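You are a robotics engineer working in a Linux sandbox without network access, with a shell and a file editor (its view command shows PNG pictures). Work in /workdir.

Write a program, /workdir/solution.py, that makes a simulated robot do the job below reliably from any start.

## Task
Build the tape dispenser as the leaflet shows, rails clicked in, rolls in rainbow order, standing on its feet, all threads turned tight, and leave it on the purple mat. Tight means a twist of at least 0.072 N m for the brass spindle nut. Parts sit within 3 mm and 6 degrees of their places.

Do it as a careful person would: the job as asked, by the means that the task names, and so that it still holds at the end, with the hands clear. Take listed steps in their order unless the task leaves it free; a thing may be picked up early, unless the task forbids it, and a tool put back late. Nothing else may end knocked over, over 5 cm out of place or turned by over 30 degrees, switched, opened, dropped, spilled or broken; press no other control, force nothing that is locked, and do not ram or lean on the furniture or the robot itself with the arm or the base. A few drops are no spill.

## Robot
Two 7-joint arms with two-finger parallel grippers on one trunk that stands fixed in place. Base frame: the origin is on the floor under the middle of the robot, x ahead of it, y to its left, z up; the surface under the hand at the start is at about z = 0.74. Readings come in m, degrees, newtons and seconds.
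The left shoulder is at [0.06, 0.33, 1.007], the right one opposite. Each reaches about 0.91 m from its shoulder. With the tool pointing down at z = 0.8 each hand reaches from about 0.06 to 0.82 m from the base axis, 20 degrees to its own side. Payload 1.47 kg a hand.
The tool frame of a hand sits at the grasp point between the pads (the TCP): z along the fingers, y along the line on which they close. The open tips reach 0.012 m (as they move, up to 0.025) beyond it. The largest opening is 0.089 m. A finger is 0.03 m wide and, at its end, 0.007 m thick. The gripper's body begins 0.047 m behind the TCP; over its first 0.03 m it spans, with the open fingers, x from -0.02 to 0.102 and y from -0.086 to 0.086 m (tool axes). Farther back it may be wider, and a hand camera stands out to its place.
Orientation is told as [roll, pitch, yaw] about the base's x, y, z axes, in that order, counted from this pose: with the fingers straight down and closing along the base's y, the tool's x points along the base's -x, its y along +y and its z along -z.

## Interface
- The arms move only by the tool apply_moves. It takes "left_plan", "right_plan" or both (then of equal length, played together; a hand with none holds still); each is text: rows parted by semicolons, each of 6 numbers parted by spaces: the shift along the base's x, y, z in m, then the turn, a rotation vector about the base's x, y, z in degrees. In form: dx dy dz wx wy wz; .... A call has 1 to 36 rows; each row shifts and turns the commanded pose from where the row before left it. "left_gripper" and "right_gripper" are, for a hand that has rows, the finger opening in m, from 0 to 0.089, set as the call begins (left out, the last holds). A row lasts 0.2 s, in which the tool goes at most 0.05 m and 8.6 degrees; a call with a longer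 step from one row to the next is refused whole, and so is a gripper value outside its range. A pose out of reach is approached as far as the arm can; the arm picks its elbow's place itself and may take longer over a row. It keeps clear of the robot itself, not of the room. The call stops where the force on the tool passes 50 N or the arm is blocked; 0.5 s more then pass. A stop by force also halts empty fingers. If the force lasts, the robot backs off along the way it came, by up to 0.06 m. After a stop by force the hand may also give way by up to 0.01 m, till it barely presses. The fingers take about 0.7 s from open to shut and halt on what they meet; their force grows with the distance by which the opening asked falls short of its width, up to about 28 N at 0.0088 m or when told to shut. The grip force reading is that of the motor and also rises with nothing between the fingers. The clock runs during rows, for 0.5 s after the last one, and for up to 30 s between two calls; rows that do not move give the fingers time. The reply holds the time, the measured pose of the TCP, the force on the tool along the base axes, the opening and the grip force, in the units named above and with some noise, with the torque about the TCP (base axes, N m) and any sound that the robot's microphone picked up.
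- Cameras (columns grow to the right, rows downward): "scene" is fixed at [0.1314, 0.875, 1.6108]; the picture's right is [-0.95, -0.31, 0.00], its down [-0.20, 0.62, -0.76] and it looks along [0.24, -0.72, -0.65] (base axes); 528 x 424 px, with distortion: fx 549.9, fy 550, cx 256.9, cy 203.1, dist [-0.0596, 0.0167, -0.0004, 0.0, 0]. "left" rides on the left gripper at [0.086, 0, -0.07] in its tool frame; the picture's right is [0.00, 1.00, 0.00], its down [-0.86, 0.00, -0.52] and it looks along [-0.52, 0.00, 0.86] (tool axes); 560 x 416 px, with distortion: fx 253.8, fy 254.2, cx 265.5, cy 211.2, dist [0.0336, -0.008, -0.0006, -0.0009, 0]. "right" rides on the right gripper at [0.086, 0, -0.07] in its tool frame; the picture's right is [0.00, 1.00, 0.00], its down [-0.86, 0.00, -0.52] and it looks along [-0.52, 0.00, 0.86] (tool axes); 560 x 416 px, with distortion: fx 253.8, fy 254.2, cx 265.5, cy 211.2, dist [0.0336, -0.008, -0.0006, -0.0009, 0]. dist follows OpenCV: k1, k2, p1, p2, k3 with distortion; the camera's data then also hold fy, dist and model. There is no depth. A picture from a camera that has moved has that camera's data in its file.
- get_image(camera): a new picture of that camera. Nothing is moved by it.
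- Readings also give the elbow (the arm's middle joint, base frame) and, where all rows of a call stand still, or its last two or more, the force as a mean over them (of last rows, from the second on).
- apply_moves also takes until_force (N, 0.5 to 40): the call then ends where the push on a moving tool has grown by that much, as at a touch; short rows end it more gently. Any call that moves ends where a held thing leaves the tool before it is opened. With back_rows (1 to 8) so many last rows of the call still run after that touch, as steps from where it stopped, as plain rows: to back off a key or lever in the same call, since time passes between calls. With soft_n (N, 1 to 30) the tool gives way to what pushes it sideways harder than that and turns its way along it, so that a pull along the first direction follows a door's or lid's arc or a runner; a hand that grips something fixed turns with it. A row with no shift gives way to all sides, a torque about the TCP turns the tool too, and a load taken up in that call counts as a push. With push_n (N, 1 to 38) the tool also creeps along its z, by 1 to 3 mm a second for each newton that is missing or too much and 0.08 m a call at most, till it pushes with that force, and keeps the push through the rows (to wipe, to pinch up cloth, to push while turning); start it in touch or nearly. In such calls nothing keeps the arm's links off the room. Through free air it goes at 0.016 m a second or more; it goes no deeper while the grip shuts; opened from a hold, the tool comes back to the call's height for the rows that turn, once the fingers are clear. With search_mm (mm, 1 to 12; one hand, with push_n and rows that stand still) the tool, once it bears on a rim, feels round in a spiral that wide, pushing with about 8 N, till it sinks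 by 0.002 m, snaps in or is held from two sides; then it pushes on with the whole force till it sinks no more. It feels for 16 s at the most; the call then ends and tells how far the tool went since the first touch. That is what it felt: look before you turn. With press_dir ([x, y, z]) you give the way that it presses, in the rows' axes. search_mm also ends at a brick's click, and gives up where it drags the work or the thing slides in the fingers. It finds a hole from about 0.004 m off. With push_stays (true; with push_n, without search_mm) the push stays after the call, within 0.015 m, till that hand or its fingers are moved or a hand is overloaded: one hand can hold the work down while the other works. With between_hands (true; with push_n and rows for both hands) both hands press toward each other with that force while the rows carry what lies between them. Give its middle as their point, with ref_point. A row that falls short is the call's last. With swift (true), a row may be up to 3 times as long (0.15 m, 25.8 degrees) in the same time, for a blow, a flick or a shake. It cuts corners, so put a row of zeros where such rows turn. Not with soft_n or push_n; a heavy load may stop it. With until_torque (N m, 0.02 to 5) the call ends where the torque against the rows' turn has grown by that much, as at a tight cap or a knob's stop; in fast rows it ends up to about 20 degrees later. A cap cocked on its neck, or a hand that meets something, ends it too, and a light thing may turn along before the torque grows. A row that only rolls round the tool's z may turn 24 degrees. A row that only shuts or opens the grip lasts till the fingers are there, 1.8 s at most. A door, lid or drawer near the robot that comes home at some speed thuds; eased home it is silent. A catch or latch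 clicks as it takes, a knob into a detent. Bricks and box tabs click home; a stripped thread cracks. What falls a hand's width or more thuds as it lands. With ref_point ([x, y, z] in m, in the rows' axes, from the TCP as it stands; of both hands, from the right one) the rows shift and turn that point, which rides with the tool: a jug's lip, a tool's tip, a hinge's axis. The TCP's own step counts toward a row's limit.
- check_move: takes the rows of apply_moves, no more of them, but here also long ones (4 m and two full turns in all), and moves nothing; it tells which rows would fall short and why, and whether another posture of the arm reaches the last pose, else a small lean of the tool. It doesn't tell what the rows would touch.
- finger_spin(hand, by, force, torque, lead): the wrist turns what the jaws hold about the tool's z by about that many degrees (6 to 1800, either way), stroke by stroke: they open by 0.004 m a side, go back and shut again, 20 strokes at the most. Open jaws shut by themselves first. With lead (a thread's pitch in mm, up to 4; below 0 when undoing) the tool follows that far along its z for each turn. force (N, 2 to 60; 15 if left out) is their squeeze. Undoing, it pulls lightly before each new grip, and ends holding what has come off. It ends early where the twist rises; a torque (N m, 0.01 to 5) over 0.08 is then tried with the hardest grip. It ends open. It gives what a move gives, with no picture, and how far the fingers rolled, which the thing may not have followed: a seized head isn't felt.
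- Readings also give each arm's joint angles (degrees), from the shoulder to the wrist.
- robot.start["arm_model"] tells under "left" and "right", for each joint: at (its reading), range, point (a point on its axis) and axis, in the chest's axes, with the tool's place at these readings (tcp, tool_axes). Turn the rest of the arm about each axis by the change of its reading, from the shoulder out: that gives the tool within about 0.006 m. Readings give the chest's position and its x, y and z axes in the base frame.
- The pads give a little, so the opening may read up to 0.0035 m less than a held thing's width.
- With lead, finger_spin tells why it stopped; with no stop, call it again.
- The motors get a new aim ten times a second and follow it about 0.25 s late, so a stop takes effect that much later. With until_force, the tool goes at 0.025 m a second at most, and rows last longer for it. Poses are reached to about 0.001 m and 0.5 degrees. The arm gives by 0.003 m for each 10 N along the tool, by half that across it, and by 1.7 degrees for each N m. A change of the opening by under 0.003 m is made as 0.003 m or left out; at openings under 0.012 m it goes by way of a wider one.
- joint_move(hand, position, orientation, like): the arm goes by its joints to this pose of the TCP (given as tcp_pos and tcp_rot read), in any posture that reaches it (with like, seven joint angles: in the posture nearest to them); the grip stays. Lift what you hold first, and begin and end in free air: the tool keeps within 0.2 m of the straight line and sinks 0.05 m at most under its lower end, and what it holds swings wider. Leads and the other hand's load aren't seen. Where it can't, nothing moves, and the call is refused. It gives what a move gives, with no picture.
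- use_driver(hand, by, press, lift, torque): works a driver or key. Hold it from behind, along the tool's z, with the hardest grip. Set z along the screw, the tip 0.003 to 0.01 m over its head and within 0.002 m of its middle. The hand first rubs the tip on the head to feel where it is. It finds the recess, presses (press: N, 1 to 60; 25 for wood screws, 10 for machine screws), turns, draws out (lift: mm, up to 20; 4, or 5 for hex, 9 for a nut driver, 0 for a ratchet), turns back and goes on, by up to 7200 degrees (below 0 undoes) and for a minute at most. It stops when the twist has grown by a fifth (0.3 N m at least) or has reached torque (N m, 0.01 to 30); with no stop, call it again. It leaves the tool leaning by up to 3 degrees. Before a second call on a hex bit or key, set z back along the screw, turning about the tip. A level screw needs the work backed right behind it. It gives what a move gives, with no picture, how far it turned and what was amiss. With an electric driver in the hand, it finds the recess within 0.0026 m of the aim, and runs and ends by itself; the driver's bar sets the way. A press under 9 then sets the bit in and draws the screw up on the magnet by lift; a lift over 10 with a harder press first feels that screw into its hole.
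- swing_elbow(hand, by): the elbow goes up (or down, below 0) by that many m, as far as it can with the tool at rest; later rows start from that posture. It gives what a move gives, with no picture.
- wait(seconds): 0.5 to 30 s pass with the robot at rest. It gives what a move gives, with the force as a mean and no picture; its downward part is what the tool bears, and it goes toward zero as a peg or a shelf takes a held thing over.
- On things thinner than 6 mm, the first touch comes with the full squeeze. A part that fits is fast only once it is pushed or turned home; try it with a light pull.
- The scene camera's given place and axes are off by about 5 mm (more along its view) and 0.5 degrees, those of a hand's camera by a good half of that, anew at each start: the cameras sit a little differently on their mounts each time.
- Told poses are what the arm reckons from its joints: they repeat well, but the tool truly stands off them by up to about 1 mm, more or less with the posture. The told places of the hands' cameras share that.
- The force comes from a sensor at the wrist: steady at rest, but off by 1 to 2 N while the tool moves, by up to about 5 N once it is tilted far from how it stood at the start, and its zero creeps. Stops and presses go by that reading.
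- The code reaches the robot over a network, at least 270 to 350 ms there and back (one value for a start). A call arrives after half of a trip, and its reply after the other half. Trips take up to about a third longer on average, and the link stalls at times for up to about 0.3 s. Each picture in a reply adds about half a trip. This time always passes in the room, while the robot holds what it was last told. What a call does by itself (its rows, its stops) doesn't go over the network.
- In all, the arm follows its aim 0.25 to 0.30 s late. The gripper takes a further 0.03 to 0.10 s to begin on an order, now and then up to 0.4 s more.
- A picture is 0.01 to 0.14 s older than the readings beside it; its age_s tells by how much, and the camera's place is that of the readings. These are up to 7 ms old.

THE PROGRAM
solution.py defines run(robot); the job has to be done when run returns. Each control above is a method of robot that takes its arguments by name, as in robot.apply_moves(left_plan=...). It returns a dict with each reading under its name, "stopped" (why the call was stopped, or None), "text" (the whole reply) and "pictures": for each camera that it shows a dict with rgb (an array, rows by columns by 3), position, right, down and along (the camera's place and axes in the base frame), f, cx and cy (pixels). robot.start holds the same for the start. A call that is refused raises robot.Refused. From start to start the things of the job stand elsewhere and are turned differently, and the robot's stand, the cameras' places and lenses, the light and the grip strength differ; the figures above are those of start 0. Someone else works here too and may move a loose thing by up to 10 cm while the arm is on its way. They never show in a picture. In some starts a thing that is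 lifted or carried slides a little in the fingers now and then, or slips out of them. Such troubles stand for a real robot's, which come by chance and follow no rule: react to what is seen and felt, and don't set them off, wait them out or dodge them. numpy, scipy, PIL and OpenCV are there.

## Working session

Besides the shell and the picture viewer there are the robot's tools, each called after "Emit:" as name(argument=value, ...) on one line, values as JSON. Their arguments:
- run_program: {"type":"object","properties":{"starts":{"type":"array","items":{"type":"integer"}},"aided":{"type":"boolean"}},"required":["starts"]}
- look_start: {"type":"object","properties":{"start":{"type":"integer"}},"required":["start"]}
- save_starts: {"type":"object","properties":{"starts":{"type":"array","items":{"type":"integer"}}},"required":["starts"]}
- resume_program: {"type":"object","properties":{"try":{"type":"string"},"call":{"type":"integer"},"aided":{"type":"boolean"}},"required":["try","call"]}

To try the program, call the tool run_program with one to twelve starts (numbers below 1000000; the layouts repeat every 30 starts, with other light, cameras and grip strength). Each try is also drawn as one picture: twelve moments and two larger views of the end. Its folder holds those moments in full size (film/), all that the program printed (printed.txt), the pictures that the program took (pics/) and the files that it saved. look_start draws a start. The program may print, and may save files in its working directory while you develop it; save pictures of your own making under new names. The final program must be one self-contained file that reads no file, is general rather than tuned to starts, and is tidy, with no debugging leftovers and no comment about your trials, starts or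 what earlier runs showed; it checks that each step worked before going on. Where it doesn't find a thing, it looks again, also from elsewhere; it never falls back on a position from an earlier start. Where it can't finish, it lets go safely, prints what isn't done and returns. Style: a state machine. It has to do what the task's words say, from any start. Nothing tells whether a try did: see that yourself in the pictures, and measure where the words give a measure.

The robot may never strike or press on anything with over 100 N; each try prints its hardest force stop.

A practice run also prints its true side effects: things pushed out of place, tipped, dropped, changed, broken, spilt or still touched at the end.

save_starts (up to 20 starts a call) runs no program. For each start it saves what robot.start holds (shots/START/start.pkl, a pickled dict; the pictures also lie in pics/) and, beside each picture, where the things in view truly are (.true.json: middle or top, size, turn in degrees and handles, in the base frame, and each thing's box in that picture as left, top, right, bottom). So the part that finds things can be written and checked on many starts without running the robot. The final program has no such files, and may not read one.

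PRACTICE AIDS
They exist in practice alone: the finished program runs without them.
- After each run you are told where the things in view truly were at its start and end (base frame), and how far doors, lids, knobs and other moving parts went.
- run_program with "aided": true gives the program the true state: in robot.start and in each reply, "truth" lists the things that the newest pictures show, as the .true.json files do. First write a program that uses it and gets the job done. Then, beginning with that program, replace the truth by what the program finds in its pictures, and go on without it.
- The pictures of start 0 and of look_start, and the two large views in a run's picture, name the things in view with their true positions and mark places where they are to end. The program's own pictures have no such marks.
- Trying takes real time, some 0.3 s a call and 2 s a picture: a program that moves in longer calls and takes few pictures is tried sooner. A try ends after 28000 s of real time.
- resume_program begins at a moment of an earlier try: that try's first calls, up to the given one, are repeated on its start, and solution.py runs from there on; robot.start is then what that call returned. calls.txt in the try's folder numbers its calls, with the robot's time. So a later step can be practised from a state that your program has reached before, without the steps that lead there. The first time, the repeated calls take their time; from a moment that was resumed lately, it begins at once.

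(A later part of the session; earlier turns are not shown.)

Emit:
run_program(starts=[82,83,84,85,86,87,88,89])

```text
start 82: the program ran to its end; ended at 701 s after 293 calls; force stops 0; side effects: none; picture: runs/039_start82/film.png
truly, at the start (base frame, m): purple mat top [0.552, -0.201, 0.752], turned -91.0 degrees; dispenser frame middle [0.597, -0.205, 0.822], turned -91.0 degrees; red washi roll middle [0.56, -0.066, 0.759], turned 89.0 degrees; orange washi roll middle [0.647, 0.072, 0.759], turned 89.0 degrees; yellow washi roll middle [0.562, 0.074, 0.759], turned 89.0 degrees; green washi roll middle [0.645, -0.068, 0.759], turned 89.0 degrees; teal washi roll middle [0.646, 0.002, 0.759], turned 89.0 degrees; blue washi roll middle [0.563, 0.144, 0.759], turned 89.0 degrees; purple washi roll middle [0.648, 0.142, 0.759], turned 89.0 degrees; end plate middle [0.544, -0.384, 0.758], turned -91.0 degrees; tape rail middle [0.664, -0.425, 0.819], turned 89.0 degrees; tape rail middle [0.663, -0.481, 0.819], turned 89.0 degrees; brass spindle nut middle [0.553, -0.501, 0.759], turned 89.0 degrees; black washi roll middle [0.561, 0.004, 0.759], turned 89.0 degrees; purple project board middle [0.552, -0.201, 0.764], turned -91.0 degrees
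truly, at the end (base frame, m): purple mat top [0.553, -0.201, 0.752], turned -91.0 degrees; dispenser frame middle [0.45, 0.04, 0.779], turned 39.0 degrees; red washi roll middle [0.452, 0.091, 0.781], turned 179.0 degrees; orange washi roll middle [0.451, 0.076, 0.781], turned -3.0 degrees; yellow washi roll middle [0.451, 0.061, 0.781], turned -3.0 degrees; green washi roll middle [0.45, 0.046, 0.781], turned 179.0 degrees; teal washi roll middle [0.45, 0.031, 0.781], turned 179.0 degrees; blue washi roll middle [0.449, 0.016, 0.781], turned -3.0 degrees; purple washi roll middle [0.449, 0.001, 0.781], turned -3.0 degrees; end plate middle [0.448, -0.015, 0.779], turned 96.0 degrees; tape rail middle [0.483, 0.043, 0.767], turned 178.0 degrees; tape rail middle [0.417, 0.045, 0.767], turned 178.0 degrees; brass spindle nut middle [0.448, -0.028, 0.782], turned 178.0 degrees; purple project board middle [0.553, -0.201, 0.764], turned -91.0 degrees
31 Setback: the first rail slipped out of the fingers.
53 The first rail is on.
73 The second rail is on.
91 The red roll is on.
113 The orange roll is on.
129 The yellow roll is on.
146 The green roll is on.
162 The teal roll is on.
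179 The blue roll is on.
195 The purple roll is on.
213 The end plate is on.
283 The nut is on.
293 Done: the dispenser stands on its feet on the mat.

start 83: the program ran to its end; ended at 677 s after 286 calls; force stops 0; side effects: none; picture: runs/039_start83/film.png
truly, at the start (base frame, m): purple mat top [0.496, -0.124, 0.752], turned -87.0 degrees; dispenser frame middle [0.541, -0.125, 0.822], turned -87.0 degrees; red washi roll middle [0.495, 0.011, 0.759], turned 93.0 degrees; orange washi roll middle [0.573, 0.154, 0.759], turned 93.0 degrees; yellow washi roll middle [0.488, 0.151, 0.759], turned 93.0 degrees; green washi roll middle [0.58, 0.015, 0.759], turned 93.0 degrees; teal washi roll middle [0.577, 0.084, 0.759], turned 93.0 degrees; blue washi roll middle [0.485, 0.22, 0.759], turned 93.0 degrees; purple washi roll middle [0.57, 0.224, 0.759], turned 93.0 degrees; end plate middle [0.499, -0.307, 0.758], turned -87.0 degrees; tape rail middle [0.621, -0.341, 0.819], turned 93.0 degrees; tape rail middle [0.623, -0.397, 0.819], turned 93.0 degrees; brass spindle nut middle [0.514, -0.424, 0.759], turned 93.0 degrees; black washi roll middle [0.492, 0.081, 0.759], turned 93.0 degrees; purple project board middle [0.496, -0.124, 0.764], turned -87.0 degrees
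truly, at the end (base frame, m): purple mat top [0.496, -0.124, 0.752], turned -87.0 degrees; dispenser frame middle [0.417, -0.123, 0.779], turned 16.0 degrees; red washi roll middle [0.443, -0.079, 0.781], turned 149.0 degrees; orange washi roll middle [0.435, -0.092, 0.781], turned 155.0 degrees; yellow washi roll middle [0.427, -0.105, 0.781], turned 153.0 degrees; green washi roll middle [0.42, -0.118, 0.781], turned 150.0 degrees; teal washi roll middle [0.412, -0.13, 0.781], turned 158.0 degrees; blue washi roll middle [0.404, -0.143, 0.78], turned -78.0 degrees; purple washi roll middle [0.396, -0.156, 0.78], turned -33.0 degrees; end plate middle [0.388, -0.17, 0.779], turned 65.0 degrees; tape rail middle [0.447, -0.137, 0.767], turned 149.0 degrees; tape rail middle [0.39, -0.103, 0.767], turned 149.0 degrees; brass spindle nut middle [0.381, -0.181, 0.781], turned 149.0 degrees; purple project board middle [0.496, -0.124, 0.764], turned -87.0 degrees
43 The first rail is on.
59 The second rail is on.
81 The red roll is on.
102 The orange roll is on.
118 The yellow roll is on.
136 The green roll is on.
153 The teal roll is on.
170 The blue roll is on.
186 The purple roll is on.
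205 The end plate is on.
276 The nut is on.
286 Done: the dispenser stands on its feet on the mat.

start 84: the program ran to its end; ended at 682 s after 283 calls; force stops 0; side effects: none; picture: runs/039_start84/film.png
truly, at the start (base frame, m): purple mat top [0.491, -0.082, 0.752], turned -89.0 degrees; dispenser frame middle [0.537, -0.084, 0.822], turned -89.0 degrees; red washi roll middle [0.493, 0.053, 0.759], turned 91.0 degrees; orange washi roll middle [0.575, 0.195, 0.759], turned 91.0 degrees; yellow washi roll middle [0.49, 0.193, 0.759], turned 91.0 degrees; green washi roll middle [0.578, 0.055, 0.759], turned 91.0 degrees; teal washi roll middle [0.577, 0.125, 0.759], turned 91.0 degrees; blue washi roll middle [0.488, 0.263, 0.759], turned 91.0 degrees; purple washi roll middle [0.573, 0.265, 0.759], turned 91.0 degrees; end plate middle [0.491, -0.265, 0.758], turned -89.0 degrees; tape rail middle [0.612, -0.301, 0.819], turned 91.0 degrees; tape rail middle [0.613, -0.357, 0.819], turned 91.0 degrees; brass spindle nut middle [0.503, -0.382, 0.759], turned 91.0 degrees; black washi roll middle [0.492, 0.123, 0.759], turned 91.0 degrees; purple project board middle [0.491, -0.082, 0.764], turned -89.0 degrees; dispenser leaflet middle [0.843, -0.098, 0.873], turned -90.0 degrees
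truly, at the end (base frame, m): purple mat top [0.491, -0.082, 0.752], turned -89.0 degrees; dispenser frame middle [0.458, -0.093, 0.779], turned 91.0 degrees; red washi roll middle [0.479, -0.047, 0.781], turned 158.0 degrees; orange washi roll middle [0.473, -0.06, 0.781], turned 164.0 degrees; yellow washi roll middle [0.467, -0.074, 0.781], turned -30.0 degrees; green washi roll middle [0.46, -0.088, 0.781], turned -29.0 degrees; teal washi roll middle [0.454, -0.101, 0.78], turned 164.0 degrees; blue washi roll middle [0.447, -0.115, 0.781], turned -26.0 degrees; purple washi roll middle [0.441, -0.128, 0.78], turned 161.0 degrees; end plate middle [0.434, -0.143, 0.779], turned 63.0 degrees; tape rail middle [0.489, -0.104, 0.767], turned 155.0 degrees; tape rail middle [0.429, -0.076, 0.767], turned 155.0 degrees; brass spindle nut middle [0.428, -0.155, 0.781], turned 155.0 degrees; black washi roll middle [0.492, 0.123, 0.759], turned 91.0 degrees
41 The first rail is on.
60 The second rail is on.
77 The red roll is on.
98 The orange roll is on.
114 The yellow roll is on.
130 The green roll is on.
146 The teal roll is on.
162 The blue roll is on.
166 Setback: the purple roll is not where it was.
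186 The purple roll is on.
203 The end plate is on.
273 The nut is on.
283 Done: the dispenser stands on its feet on the mat.

start 85: the program ran to its end; ended at 645 s after 266 calls; force stops 0; side effects: none; picture: runs/039_start85/film.png
truly, at the start (base frame, m): purple mat top [0.452, -0.079, 0.752], turned -87.0 degrees; dispenser frame middle [0.497, -0.079, 0.822], turned -87.0 degrees; red washi roll middle [0.449, 0.057, 0.759], turned 93.0 degrees; orange washi roll middle [0.526, 0.201, 0.759], turned 93.0 degrees; yellow washi roll middle [0.441, 0.196, 0.759], turned 93.0 degrees; green washi roll middle [0.534, 0.061, 0.759], turned 93.0 degrees; teal washi roll middle [0.53, 0.131, 0.759], turned 93.0 degrees; blue washi roll middle [0.437, 0.266, 0.759], turned 93.0 degrees; purple washi roll middle [0.522, 0.271, 0.759], turned 93.0 degrees; end plate middle [0.457, -0.261, 0.758], turned -87.0 degrees; tape rail middle [0.579, -0.294, 0.819], turned 93.0 degrees; tape rail middle [0.582, -0.35, 0.819], turned 93.0 degrees; brass spindle nut middle [0.474, -0.378, 0.759], turned 93.0 degrees; black washi roll middle [0.445, 0.126, 0.759], turned 93.0 degrees; purple project board middle [0.452, -0.079, 0.764], turned -87.0 degrees; dispenser leaflet middle [0.794, -0.171, 0.873], turned -96.0 degrees
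truly, at the end (base frame, m): purple mat top [0.452, -0.079, 0.752], turned -87.0 degrees; dispenser frame middle [0.494, -0.08, 0.779], turned 46.0 degrees; red washi roll middle [0.492, -0.029, 0.781], turned 1.0 degrees; orange washi roll middle [0.493, -0.044, 0.781], turned 1.0 degrees; yellow washi roll middle [0.493, -0.059, 0.781], turned 1.0 degrees; green washi roll middle [0.494, -0.074, 0.781], turned 0.0 degrees; teal washi roll middle [0.494, -0.089, 0.781], turned 1.0 degrees; blue washi roll middle [0.494, -0.104, 0.781], turned 1.0 degrees; purple washi roll middle [0.495, -0.119, 0.781], turned 1.0 degrees; end plate middle [0.495, -0.135, 0.779], turned 99.0 degrees; tape rail middle [0.527, -0.075, 0.767], turned -177.0 degrees; tape rail middle [0.461, -0.077, 0.767], turned -178.0 degrees; brass spindle nut middle [0.496, -0.148, 0.782], turned -27.0 degrees; letter b peg middle [0.578, -0.663, 0.764], turned -180.0 degrees; letter e peg middle [0.62, -0.642, 0.764], turned 0.0 degrees; letter o peg middle [0.578, -0.705, 0.764], turned -90.0 degrees
28 The first rail is on.
43 The second rail is on.
60 The red roll is on.
83 The orange roll is on.
100 The yellow roll is on.
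116 The green roll is on.
132 The teal roll is on.
149 The blue roll is on.
166 The purple roll is on.
184 The end plate is on.
255 The nut is on.
266 Done: the dispenser stands on its feet on the mat.

start 86: the program ran to its end; ended at 670 s after 272 calls; force stops 0; side effects: none; picture: runs/039_start86/film.png
truly, at the start (base frame, m): purple mat top [0.483, -0.131, 0.752], turned -91.0 degrees; dispenser frame middle [0.528, -0.135, 0.822], turned -91.0 degrees; red washi roll middle [0.49, 0.004, 0.759], turned 89.0 degrees; orange washi roll middle [0.576, 0.143, 0.759], turned 89.0 degrees; yellow washi roll middle [0.491, 0.144, 0.759], turned 89.0 degrees; green washi roll middle [0.575, 0.003, 0.759], turned 89.0 degrees; teal washi roll middle [0.575, 0.073, 0.759], turned 89.0 degrees; blue washi roll middle [0.492, 0.214, 0.759], turned 89.0 degrees; purple washi roll middle [0.577, 0.213, 0.759], turned 89.0 degrees; end plate middle [0.476, -0.314, 0.758], turned -91.0 degrees; tape rail middle [0.596, -0.355, 0.819], turned 89.0 degrees; tape rail middle [0.595, -0.411, 0.819], turned 89.0 degrees; brass spindle nut middle [0.485, -0.431, 0.759], turned 89.0 degrees; black washi roll middle [0.49, 0.074, 0.759], turned 89.0 degrees; purple project board middle [0.483, -0.131, 0.764], turned -91.0 degrees
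truly, at the end (base frame, m): purple mat top [0.483, -0.131, 0.752], turned -91.0 degrees; dispenser frame middle [0.406, -0.131, 0.779], turned 24.0 degrees; red washi roll middle [0.435, -0.089, 0.781], turned 147.0 degrees; orange washi roll middle [0.426, -0.101, 0.781], turned -78.0 degrees; yellow washi roll middle [0.418, -0.113, 0.781], turned -49.0 degrees; green washi roll middle [0.409, -0.126, 0.781], turned 147.0 degrees; teal washi roll middle [0.401, -0.138, 0.781], turned 164.0 degrees; blue washi roll middle [0.393, -0.151, 0.78], turned -41.0 degrees; purple washi roll middle [0.384, -0.163, 0.78], turned 154.0 degrees; end plate middle [0.376, -0.177, 0.779], turned 65.0 degrees; tape rail middle [0.436, -0.146, 0.767], turned 147.0 degrees; tape rail middle [0.381, -0.11, 0.767], turned 146.0 degrees; brass spindle nut middle [0.368, -0.188, 0.781], turned 147.0 degrees; purple project board middle [0.483, -0.131, 0.764], turned -91.0 degrees
40 The first rail is on.
57 The second rail is on.
73 The red roll is on.
94 The orange roll is on.
110 The yellow roll is on.
126 The green roll is on.
143 The teal roll is on.
160 The blue roll is on.
176 The purple roll is on.
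196 The end plate is on.
262 The nut is on.
272 Done: the dispenser stands on its feet on the mat.

start 87: the program ran to its end; ended at 697 s after 298 calls; force stops 0; side effects: none; picture: runs/039_start87/film.png
truly, at the start (base frame, m): purple mat top [0.472, -0.151, 0.752], turned -91.0 degrees; dispenser frame middle [0.516, -0.155, 0.822], turned -91.0 degrees; red washi roll middle [0.478, -0.016, 0.759], turned 89.0 degrees; orange washi roll middle [0.565, 0.122, 0.759], turned 89.0 degrees; yellow washi roll middle [0.48, 0.123, 0.759], turned 89.0 degrees; green washi roll middle [0.563, -0.018, 0.759], turned 89.0 degrees; teal washi roll middle [0.564, 0.052, 0.759], turned 89.0 degrees; blue washi roll middle [0.481, 0.193, 0.759], turned 89.0 degrees; purple washi roll middle [0.566, 0.192, 0.759], turned 89.0 degrees; end plate middle [0.464, -0.334, 0.758], turned -91.0 degrees; tape rail middle [0.584, -0.375, 0.819], turned 89.0 degrees; tape rail middle [0.583, -0.431, 0.819], turned 89.0 degrees; brass spindle nut middle [0.473, -0.451, 0.759], turned 89.0 degrees; black washi roll middle [0.479, 0.053, 0.759], turned 89.0 degrees; purple project board middle [0.472, -0.151, 0.764], turned -91.0 degrees; dispenser leaflet middle [0.815, -0.144, 0.873], turned -81.0 degrees
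truly, at the end (base frame, m): purple mat top [0.472, -0.151, 0.752], turned -91.0 degrees; dispenser frame middle [0.403, -0.143, 0.779], turned 35.0 degrees; red washi roll middle [0.43, -0.1, 0.781], turned 149.0 degrees; orange washi roll middle [0.422, -0.113, 0.781], turned -167.0 degrees; yellow washi roll middle [0.414, -0.125, 0.781], turned 159.0 degrees; green washi roll middle [0.406, -0.138, 0.781], turned 149.0 degrees; teal washi roll middle [0.399, -0.151, 0.78], turned 149.0 degrees; blue washi roll middle [0.391, -0.164, 0.78], turned -54.0 degrees; purple washi roll middle [0.383, -0.177, 0.78], turned -84.0 degrees; end plate middle [0.374, -0.19, 0.779], turned 66.0 degrees; tape rail middle [0.433, -0.158, 0.767], turned 149.0 degrees; tape rail middle [0.377, -0.123, 0.767], turned 148.0 degrees; brass spindle nut middle [0.368, -0.201, 0.781], turned 149.0 degrees; purple project board middle [0.472, -0.151, 0.764], turned -91.0 degrees; letter b peg middle [0.578, -0.713, 0.764], turned -180.0 degrees; letter e peg middle [0.62, -0.692, 0.764], turned 0.0 degrees
54 The first rail is on.
69 The second rail is on.
86 The red roll is on.
109 The orange roll is on.
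125 The yellow roll is on.
141 The green roll is on.
157 The teal roll is on.
174 The blue roll is on.
190 The purple roll is on.
212 The end plate is on.
287 The nut is on.
298 Done: the dispenser stands on its feet on the mat.

start 88: the program ran to its end; ended at 702 s after 307 calls; force stops 0; side effects: none; picture: runs/039_start88/film.png
truly, at the start (base frame, m): purple mat top [0.536, -0.067, 0.752], turned -91.0 degrees; dispenser frame middle [0.581, -0.072, 0.822], turned -91.0 degrees; red washi roll middle [0.544, 0.067, 0.759], turned 89.0 degrees; orange washi roll middle [0.633, 0.205, 0.759], turned 89.0 degrees; yellow washi roll middle [0.548, 0.207, 0.759], turned 89.0 degrees; green washi roll middle [0.629, 0.065, 0.759], turned 89.0 degrees; teal washi roll middle [0.631, 0.135, 0.759], turned 89.0 degrees; blue washi roll middle [0.55, 0.277, 0.759], turned 89.0 degrees; purple washi roll middle [0.635, 0.275, 0.759], turned 89.0 degrees; end plate middle [0.526, -0.25, 0.758], turned -91.0 degrees; tape rail middle [0.645, -0.292, 0.819], turned 89.0 degrees; tape rail middle [0.644, -0.348, 0.819], turned 89.0 degrees; brass spindle nut middle [0.533, -0.368, 0.759], turned 89.0 degrees; black washi roll middle [0.546, 0.137, 0.759], turned 89.0 degrees; purple project board middle [0.536, -0.067, 0.764], turned -91.0 degrees
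truly, at the end (base frame, m): purple mat top [0.536, -0.067, 0.752], turned -91.0 degrees; dispenser frame middle [0.479, -0.074, 0.779], turned 30.0 degrees; red washi roll middle [0.497, -0.026, 0.781], turned -178.0 degrees; orange washi roll middle [0.492, -0.04, 0.781], turned -22.0 degrees; yellow washi roll middle [0.487, -0.054, 0.781], turned -22.0 degrees; green washi roll middle [0.481, -0.068, 0.781], turned -24.0 degrees; teal washi roll middle [0.476, -0.082, 0.781], turned 160.0 degrees; blue washi roll middle [0.47, -0.096, 0.781], turned -22.0 degrees; purple washi roll middle [0.465, -0.11, 0.781], turned -22.0 degrees; end plate middle [0.459, -0.125, 0.779], turned 81.0 degrees; tape rail middle [0.511, -0.082, 0.767], turned 159.0 degrees; tape rail middle [0.449, -0.058, 0.767], turned 159.0 degrees; brass spindle nut middle [0.454, -0.137, 0.782], turned 159.0 degrees
61 The first rail is on.
79 The second rail is on.
101 The red roll is on.
118 The orange roll is on.
134 The yellow roll is on.
151 The green roll is on.
171 The teal roll is on.
188 The blue roll is on.
206 The purple roll is on.
224 The end plate is on.
297 The nut is on.
307 Done: the dispenser stands on its feet on the mat.

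start 89: the program ran to its end; ended at 708 s after 308 calls; force stops 0; side effects: none; picture: runs/039_start89/film.png
truly, at the start (base frame, m): purple mat top [0.567, -0.089, 0.752], turned -92.0 degrees; dispenser frame middle [0.611, -0.094, 0.822], turned -92.0 degrees; red washi roll middle [0.577, 0.046, 0.759], turned 88.0 degrees; orange washi roll middle [0.667, 0.182, 0.759], turned 88.0 degrees; yellow washi roll middle [0.582, 0.185, 0.759], turned 88.0 degrees; green washi roll middle [0.662, 0.042, 0.759], turned 88.0 degrees; teal washi roll middle [0.665, 0.112, 0.759], turned 88.0 degrees; blue washi roll middle [0.585, 0.255, 0.759], turned 88.0 degrees; purple washi roll middle [0.67, 0.252, 0.759], turned 88.0 degrees; end plate middle [0.554, -0.272, 0.758], turned -92.0 degrees; tape rail middle [0.673, -0.316, 0.819], turned 88.0 degrees; tape rail middle [0.671, -0.371, 0.819], turned 88.0 degrees; brass spindle nut middle [0.56, -0.389, 0.759], turned 88.0 degrees; black washi roll middle [0.58, 0.115, 0.759], turned 88.0 degrees; purple project board middle [0.567, -0.089, 0.764], turned -92.0 degrees
truly, at the end (base frame, m): purple mat top [0.567, -0.089, 0.752], turned -92.0 degrees; dispenser frame middle [0.48, -0.072, 0.779], turned 151.0 degrees; red washi roll middle [0.497, -0.024, 0.781], turned 162.0 degrees; orange washi roll middle [0.492, -0.038, 0.781], turned -24.0 degrees; yellow washi roll middle [0.487, -0.052, 0.781], turned -22.0 degrees; green washi roll middle [0.482, -0.066, 0.781], turned -21.0 degrees; teal washi roll middle [0.477, -0.08, 0.781], turned -21.0 degrees; blue washi roll middle [0.472, -0.094, 0.781], turned -20.0 degrees; purple washi roll middle [0.467, -0.109, 0.781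], turned -20.0 degrees; end plate middle [0.461, -0.124, 0.779], turned 67.0 degrees; tape rail middle [0.512, -0.08, 0.767], turned 160.0 degrees; tape rail middle [0.45, -0.057, 0.768], turned 160.0 degrees; brass spindle nut middle [0.457, -0.136, 0.782], turned 160.0 degrees
60 The first rail is on.
76 The second rail is on.
97 The red roll is on.
106 Setback: the orange roll slipped out of the fingers.
125 The orange roll is on.
142 The yellow roll is on.
158 The green roll is on.
174 The teal roll is on.
191 The blue roll is on.
207 The purple roll is on.
227 The end plate is on.
298 The nut is on.
308 Done: the dispenser stands on its feet on the mat.
```

```bash
cd /workdir && ls && cat build.sh && wc -l src/* && dev/sum.sh 039 | head -80
```

```text
build.sh
dev
old
pics
runs
shots
solution.py
src
start0
tab.py
#!/bin/bash
# build.sh [dev [extra files]] : concatenates src into solution.py
cd /workdir
python - "$@" <<'P'
import glob,sys
s="\n\n\n".join(open(f).read().strip("\n") for f in sorted(glob.glob("src/[a-z]_*.py")))+"\n"
if sys.argv[1:]:
    s+=open("dev/trace.py").read()
    for f in sys.argv[2:]: s+="\n"+open(f).read()
open("solution.py","w").write(s)
compile(s,"solution.py","exec")
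P
  114 src/a_geometry.py
  188 src/b_shapes.py
  283 src/c_vision.py
   81 src/d_search.py
  222 src/e_arm.py
  235 src/f_parts.py
  168 src/g_table.py
  207 src/h_hands.py
  420 src/i_steps.py
 1918 total
## 039_start82
  31 # Setback: the first rail slipped out of the fingers.
  36 settle first rail True 0.75 0.81 0.74 raw 0.82 moved [1.1 1.6 0. ]
  38 settle first rail True 0.72 0.78 0.72 raw 0.79 moved [-0.2  0.1  0. ]
  84 gauge red roll 0.53 0.95 0.95 0.60 0.34 0.37 169 [ 1.4 -0.  -6.8] [ 0. -0. -0.]
  140 gauge green roll 0.80 0.97 0.96 0.56 0.55 0.38 176 [ 1.8 -0.  -2.4] [-0.   0.9 -0. ]
  156 gauge teal roll 0.31 0.98 0.45 0.65 0.38 0.34 170 [ 0.8 -0.  -6.9] [ 0.   0.8 -0. ]
  states 45 dithers [0, 0, 0, 0, 0, 0, 0, 0, 0, 0, 1, 2] # Done: the dispenser stands on its feet on the mat.  292 t694 cpu 27
## 039_start83
  63 settle red roll True 0.00 0.90 raw 0.00 moved [  5.1 -94.6   0. ]
  states 41 dithers [0, 0, 0, 0, 0, 0, 0, 0, 0, 1, 2] # Done: the dispenser stands on its feet on the mat.  285 t657 cpu 33
## 039_start84
  166    LOSE purple roll
  166 # Setback: the purple roll is not where it was.
  197 settle frame True 0.72 raw 0.72 moved [0.6 0.3 0. ]
  states 44 dithers [0, 0, 0, 0, 0, 0, 0, 0, 0, 1, 2] # Done: the dispenser stands on its feet on the mat.  282 t664 cpu 32
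## 039_start85
  6 settle black roll True 0.70  [0.4465 0.1268 0.752 ]
  177 settle frame True 0.75 raw 0.75 moved [0.4 0.5 0. ]
  states 39 dithers [0, 0, 0, 0, 0, 0, 0, 0, 0, 1, 2] # Done: the dispenser stands on its feet on the mat.  265 t627 cpu 30
## 039_start86
  states 41 dithers [0, 0, 0, 0, 0, 0, 0, 0, 0, 2, 2] # Done: the dispenser stands on its feet on the mat.  271 t653 cpu 30
## 039_start87
  151 gauge teal roll 0.47 0.66 0.66 0.64 0.33 0.36 160 [-3.1  0.   1.4] [0.  7.1 0. ]
  states 41 dithers [0, 0, 0, 0, 0, 0, 1, 0, 0, 2, 2] # Done: the dispenser stands on its feet on the mat.  297 t678 cpu 34
## 039_start88
  155 settle teal roll True 0.00 0.94 raw 0.00 moved [-20.2 -84.3   0. ]
  states 41 dithers [0, 0, 0, 0, 0, 0, 0, 0, 0, 1, 2] # Done: the dispenser stands on its feet on the mat.  306 t687 cpu 29
## 039_start89
  6 settle black roll True 0.69  [0.5817 0.1147 0.752 ]
  27 settle rail block True 0.72 raw 0.72 moved [ 0.8 -0.6  0. ]
  106 # Setback: the orange roll slipped out of the fingers.
  184 gauge blue roll 0.84 0.93 0.93 0.93 0.38 0.29 176 [ 0.   0.  -2.8] [ 0.1 -1.1  0. ]
  230 settle frame True 0.75 raw 0.75 moved [-0.3 -1.   0. ]
  232 settle frame True 0.75 raw 0.75 moved [-0.  0.  0.]
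  states 45 dithers [0, 0, 0, 0, 0, 0, 0, 0, 0, 0, 2, 2] # Done: the dispenser stands on its feet on the mat.  307 t698 cpu 26
```

```bash
cd /workdir; cat dev/sum.sh; cat dev/ends.py
```

```text
#!/bin/bash
# sum.sh RUNPREFIX : one-screen summary of anomalies
for d in /workdir/runs/$1*; do python - $d <<'Q'
import re,sys
d=sys.argv[1]; L=open(d+'/trace.txt').read().split('\n'); print('##',d.split('/')[-1])
low=[]; last=''
for l in L:
    m=re.match(r'(\d+) ',l)
    if m: last=m.group(1)
    if l.startswith('# Set') or l.startswith('# Not') or 'REFUSED' in l or 'LOSE' in l or 'thud' in l or 'crack' in l: print(' ',last,l[:120] if 'heard' not in l else l[l.index('heard'):][:40])
    m=re.match(r'   settle (.*?) (True|False) ([\d. ]*?)\s*(?:raw ([\d.]+))? (moved \[(.*?)\])?',l)
    if m and m.group(2)=='True':
        mer=max(map(float,m.group(3).split() or [0])) if m.group(3).strip() else None
        e=re.search(r'err \[(.*?)\]',l); e=e and max(abs(float(x)) for x in e.group(1).split())
        mv=re.search(r'moved \[(.*?)\]',l); mv=mv and max(abs(float(x)) for x in mv.group(1).split())
        f=float(l.split('True')[1].split()[0])
        if (0<f<0.76) or (e and e>3.5) or (mv and mv>6): print(' ',last,l.strip()[:150])
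    if l.startswith('   gauge'):
        e=re.search(r'err \[(.*?)\]',l); e=e and max(abs(float(x)) for x in e.group(1).split())
        v=re.findall(r'\[(.*?)\]',l); big=max(abs(float(x)) for x in (v[0]+' '+v[1]).split())
        if big>1.4 or (e and e>1.5) or max(map(float,re.findall(r' (\d\.\d\d)',l)[:4]))<0.8: print(' ',last,l.strip()[:170])
    if l.startswith('   calibrate') and float(l.split()[1])<0.88: print(' ',last,l.strip())
    if 'stopped' in l and 'as much as was asked' not in l and 'torque grew' not in l and 'left the tool' not in l: print(' ',last,l[l.index('stopped'):][:160])
st=[(l.split()[1],int(l.split()[5][1:])) for l in L if l.startswith('==')]
print('  states',len(st),'dithers',[ (i) for i in [sum("'until_force'" in x and 'as much as' in x for x in seg.split('\n')) for seg in '\n'.join(L).split('\n== ') if seg.startswith('FIT')]], L[-2][:60], [l for l in L if l.startswith('==')][-1][-16:])
Q
done
import sys,glob,cv2,numpy as np
ims=[]
for d in sorted(glob.glob('/workdir/runs/%s*'%sys.argv[1])):
    f=sorted(glob.glob(d+'/pics/*.png'))[-1]
    im=cv2.resize(cv2.imread(f),(420,312)); cv2.putText(im,d.split('start')[-1],(5,25),0,0.8,(0,0,255),2); ims.append(im)
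while len(ims)%3: ims.append(ims[0]*0)
cv2.imwrite('/tmp/a.png',np.vstack([np.hstack(ims[i:i+3]) for i in range(0,len(ims),3)]))
```

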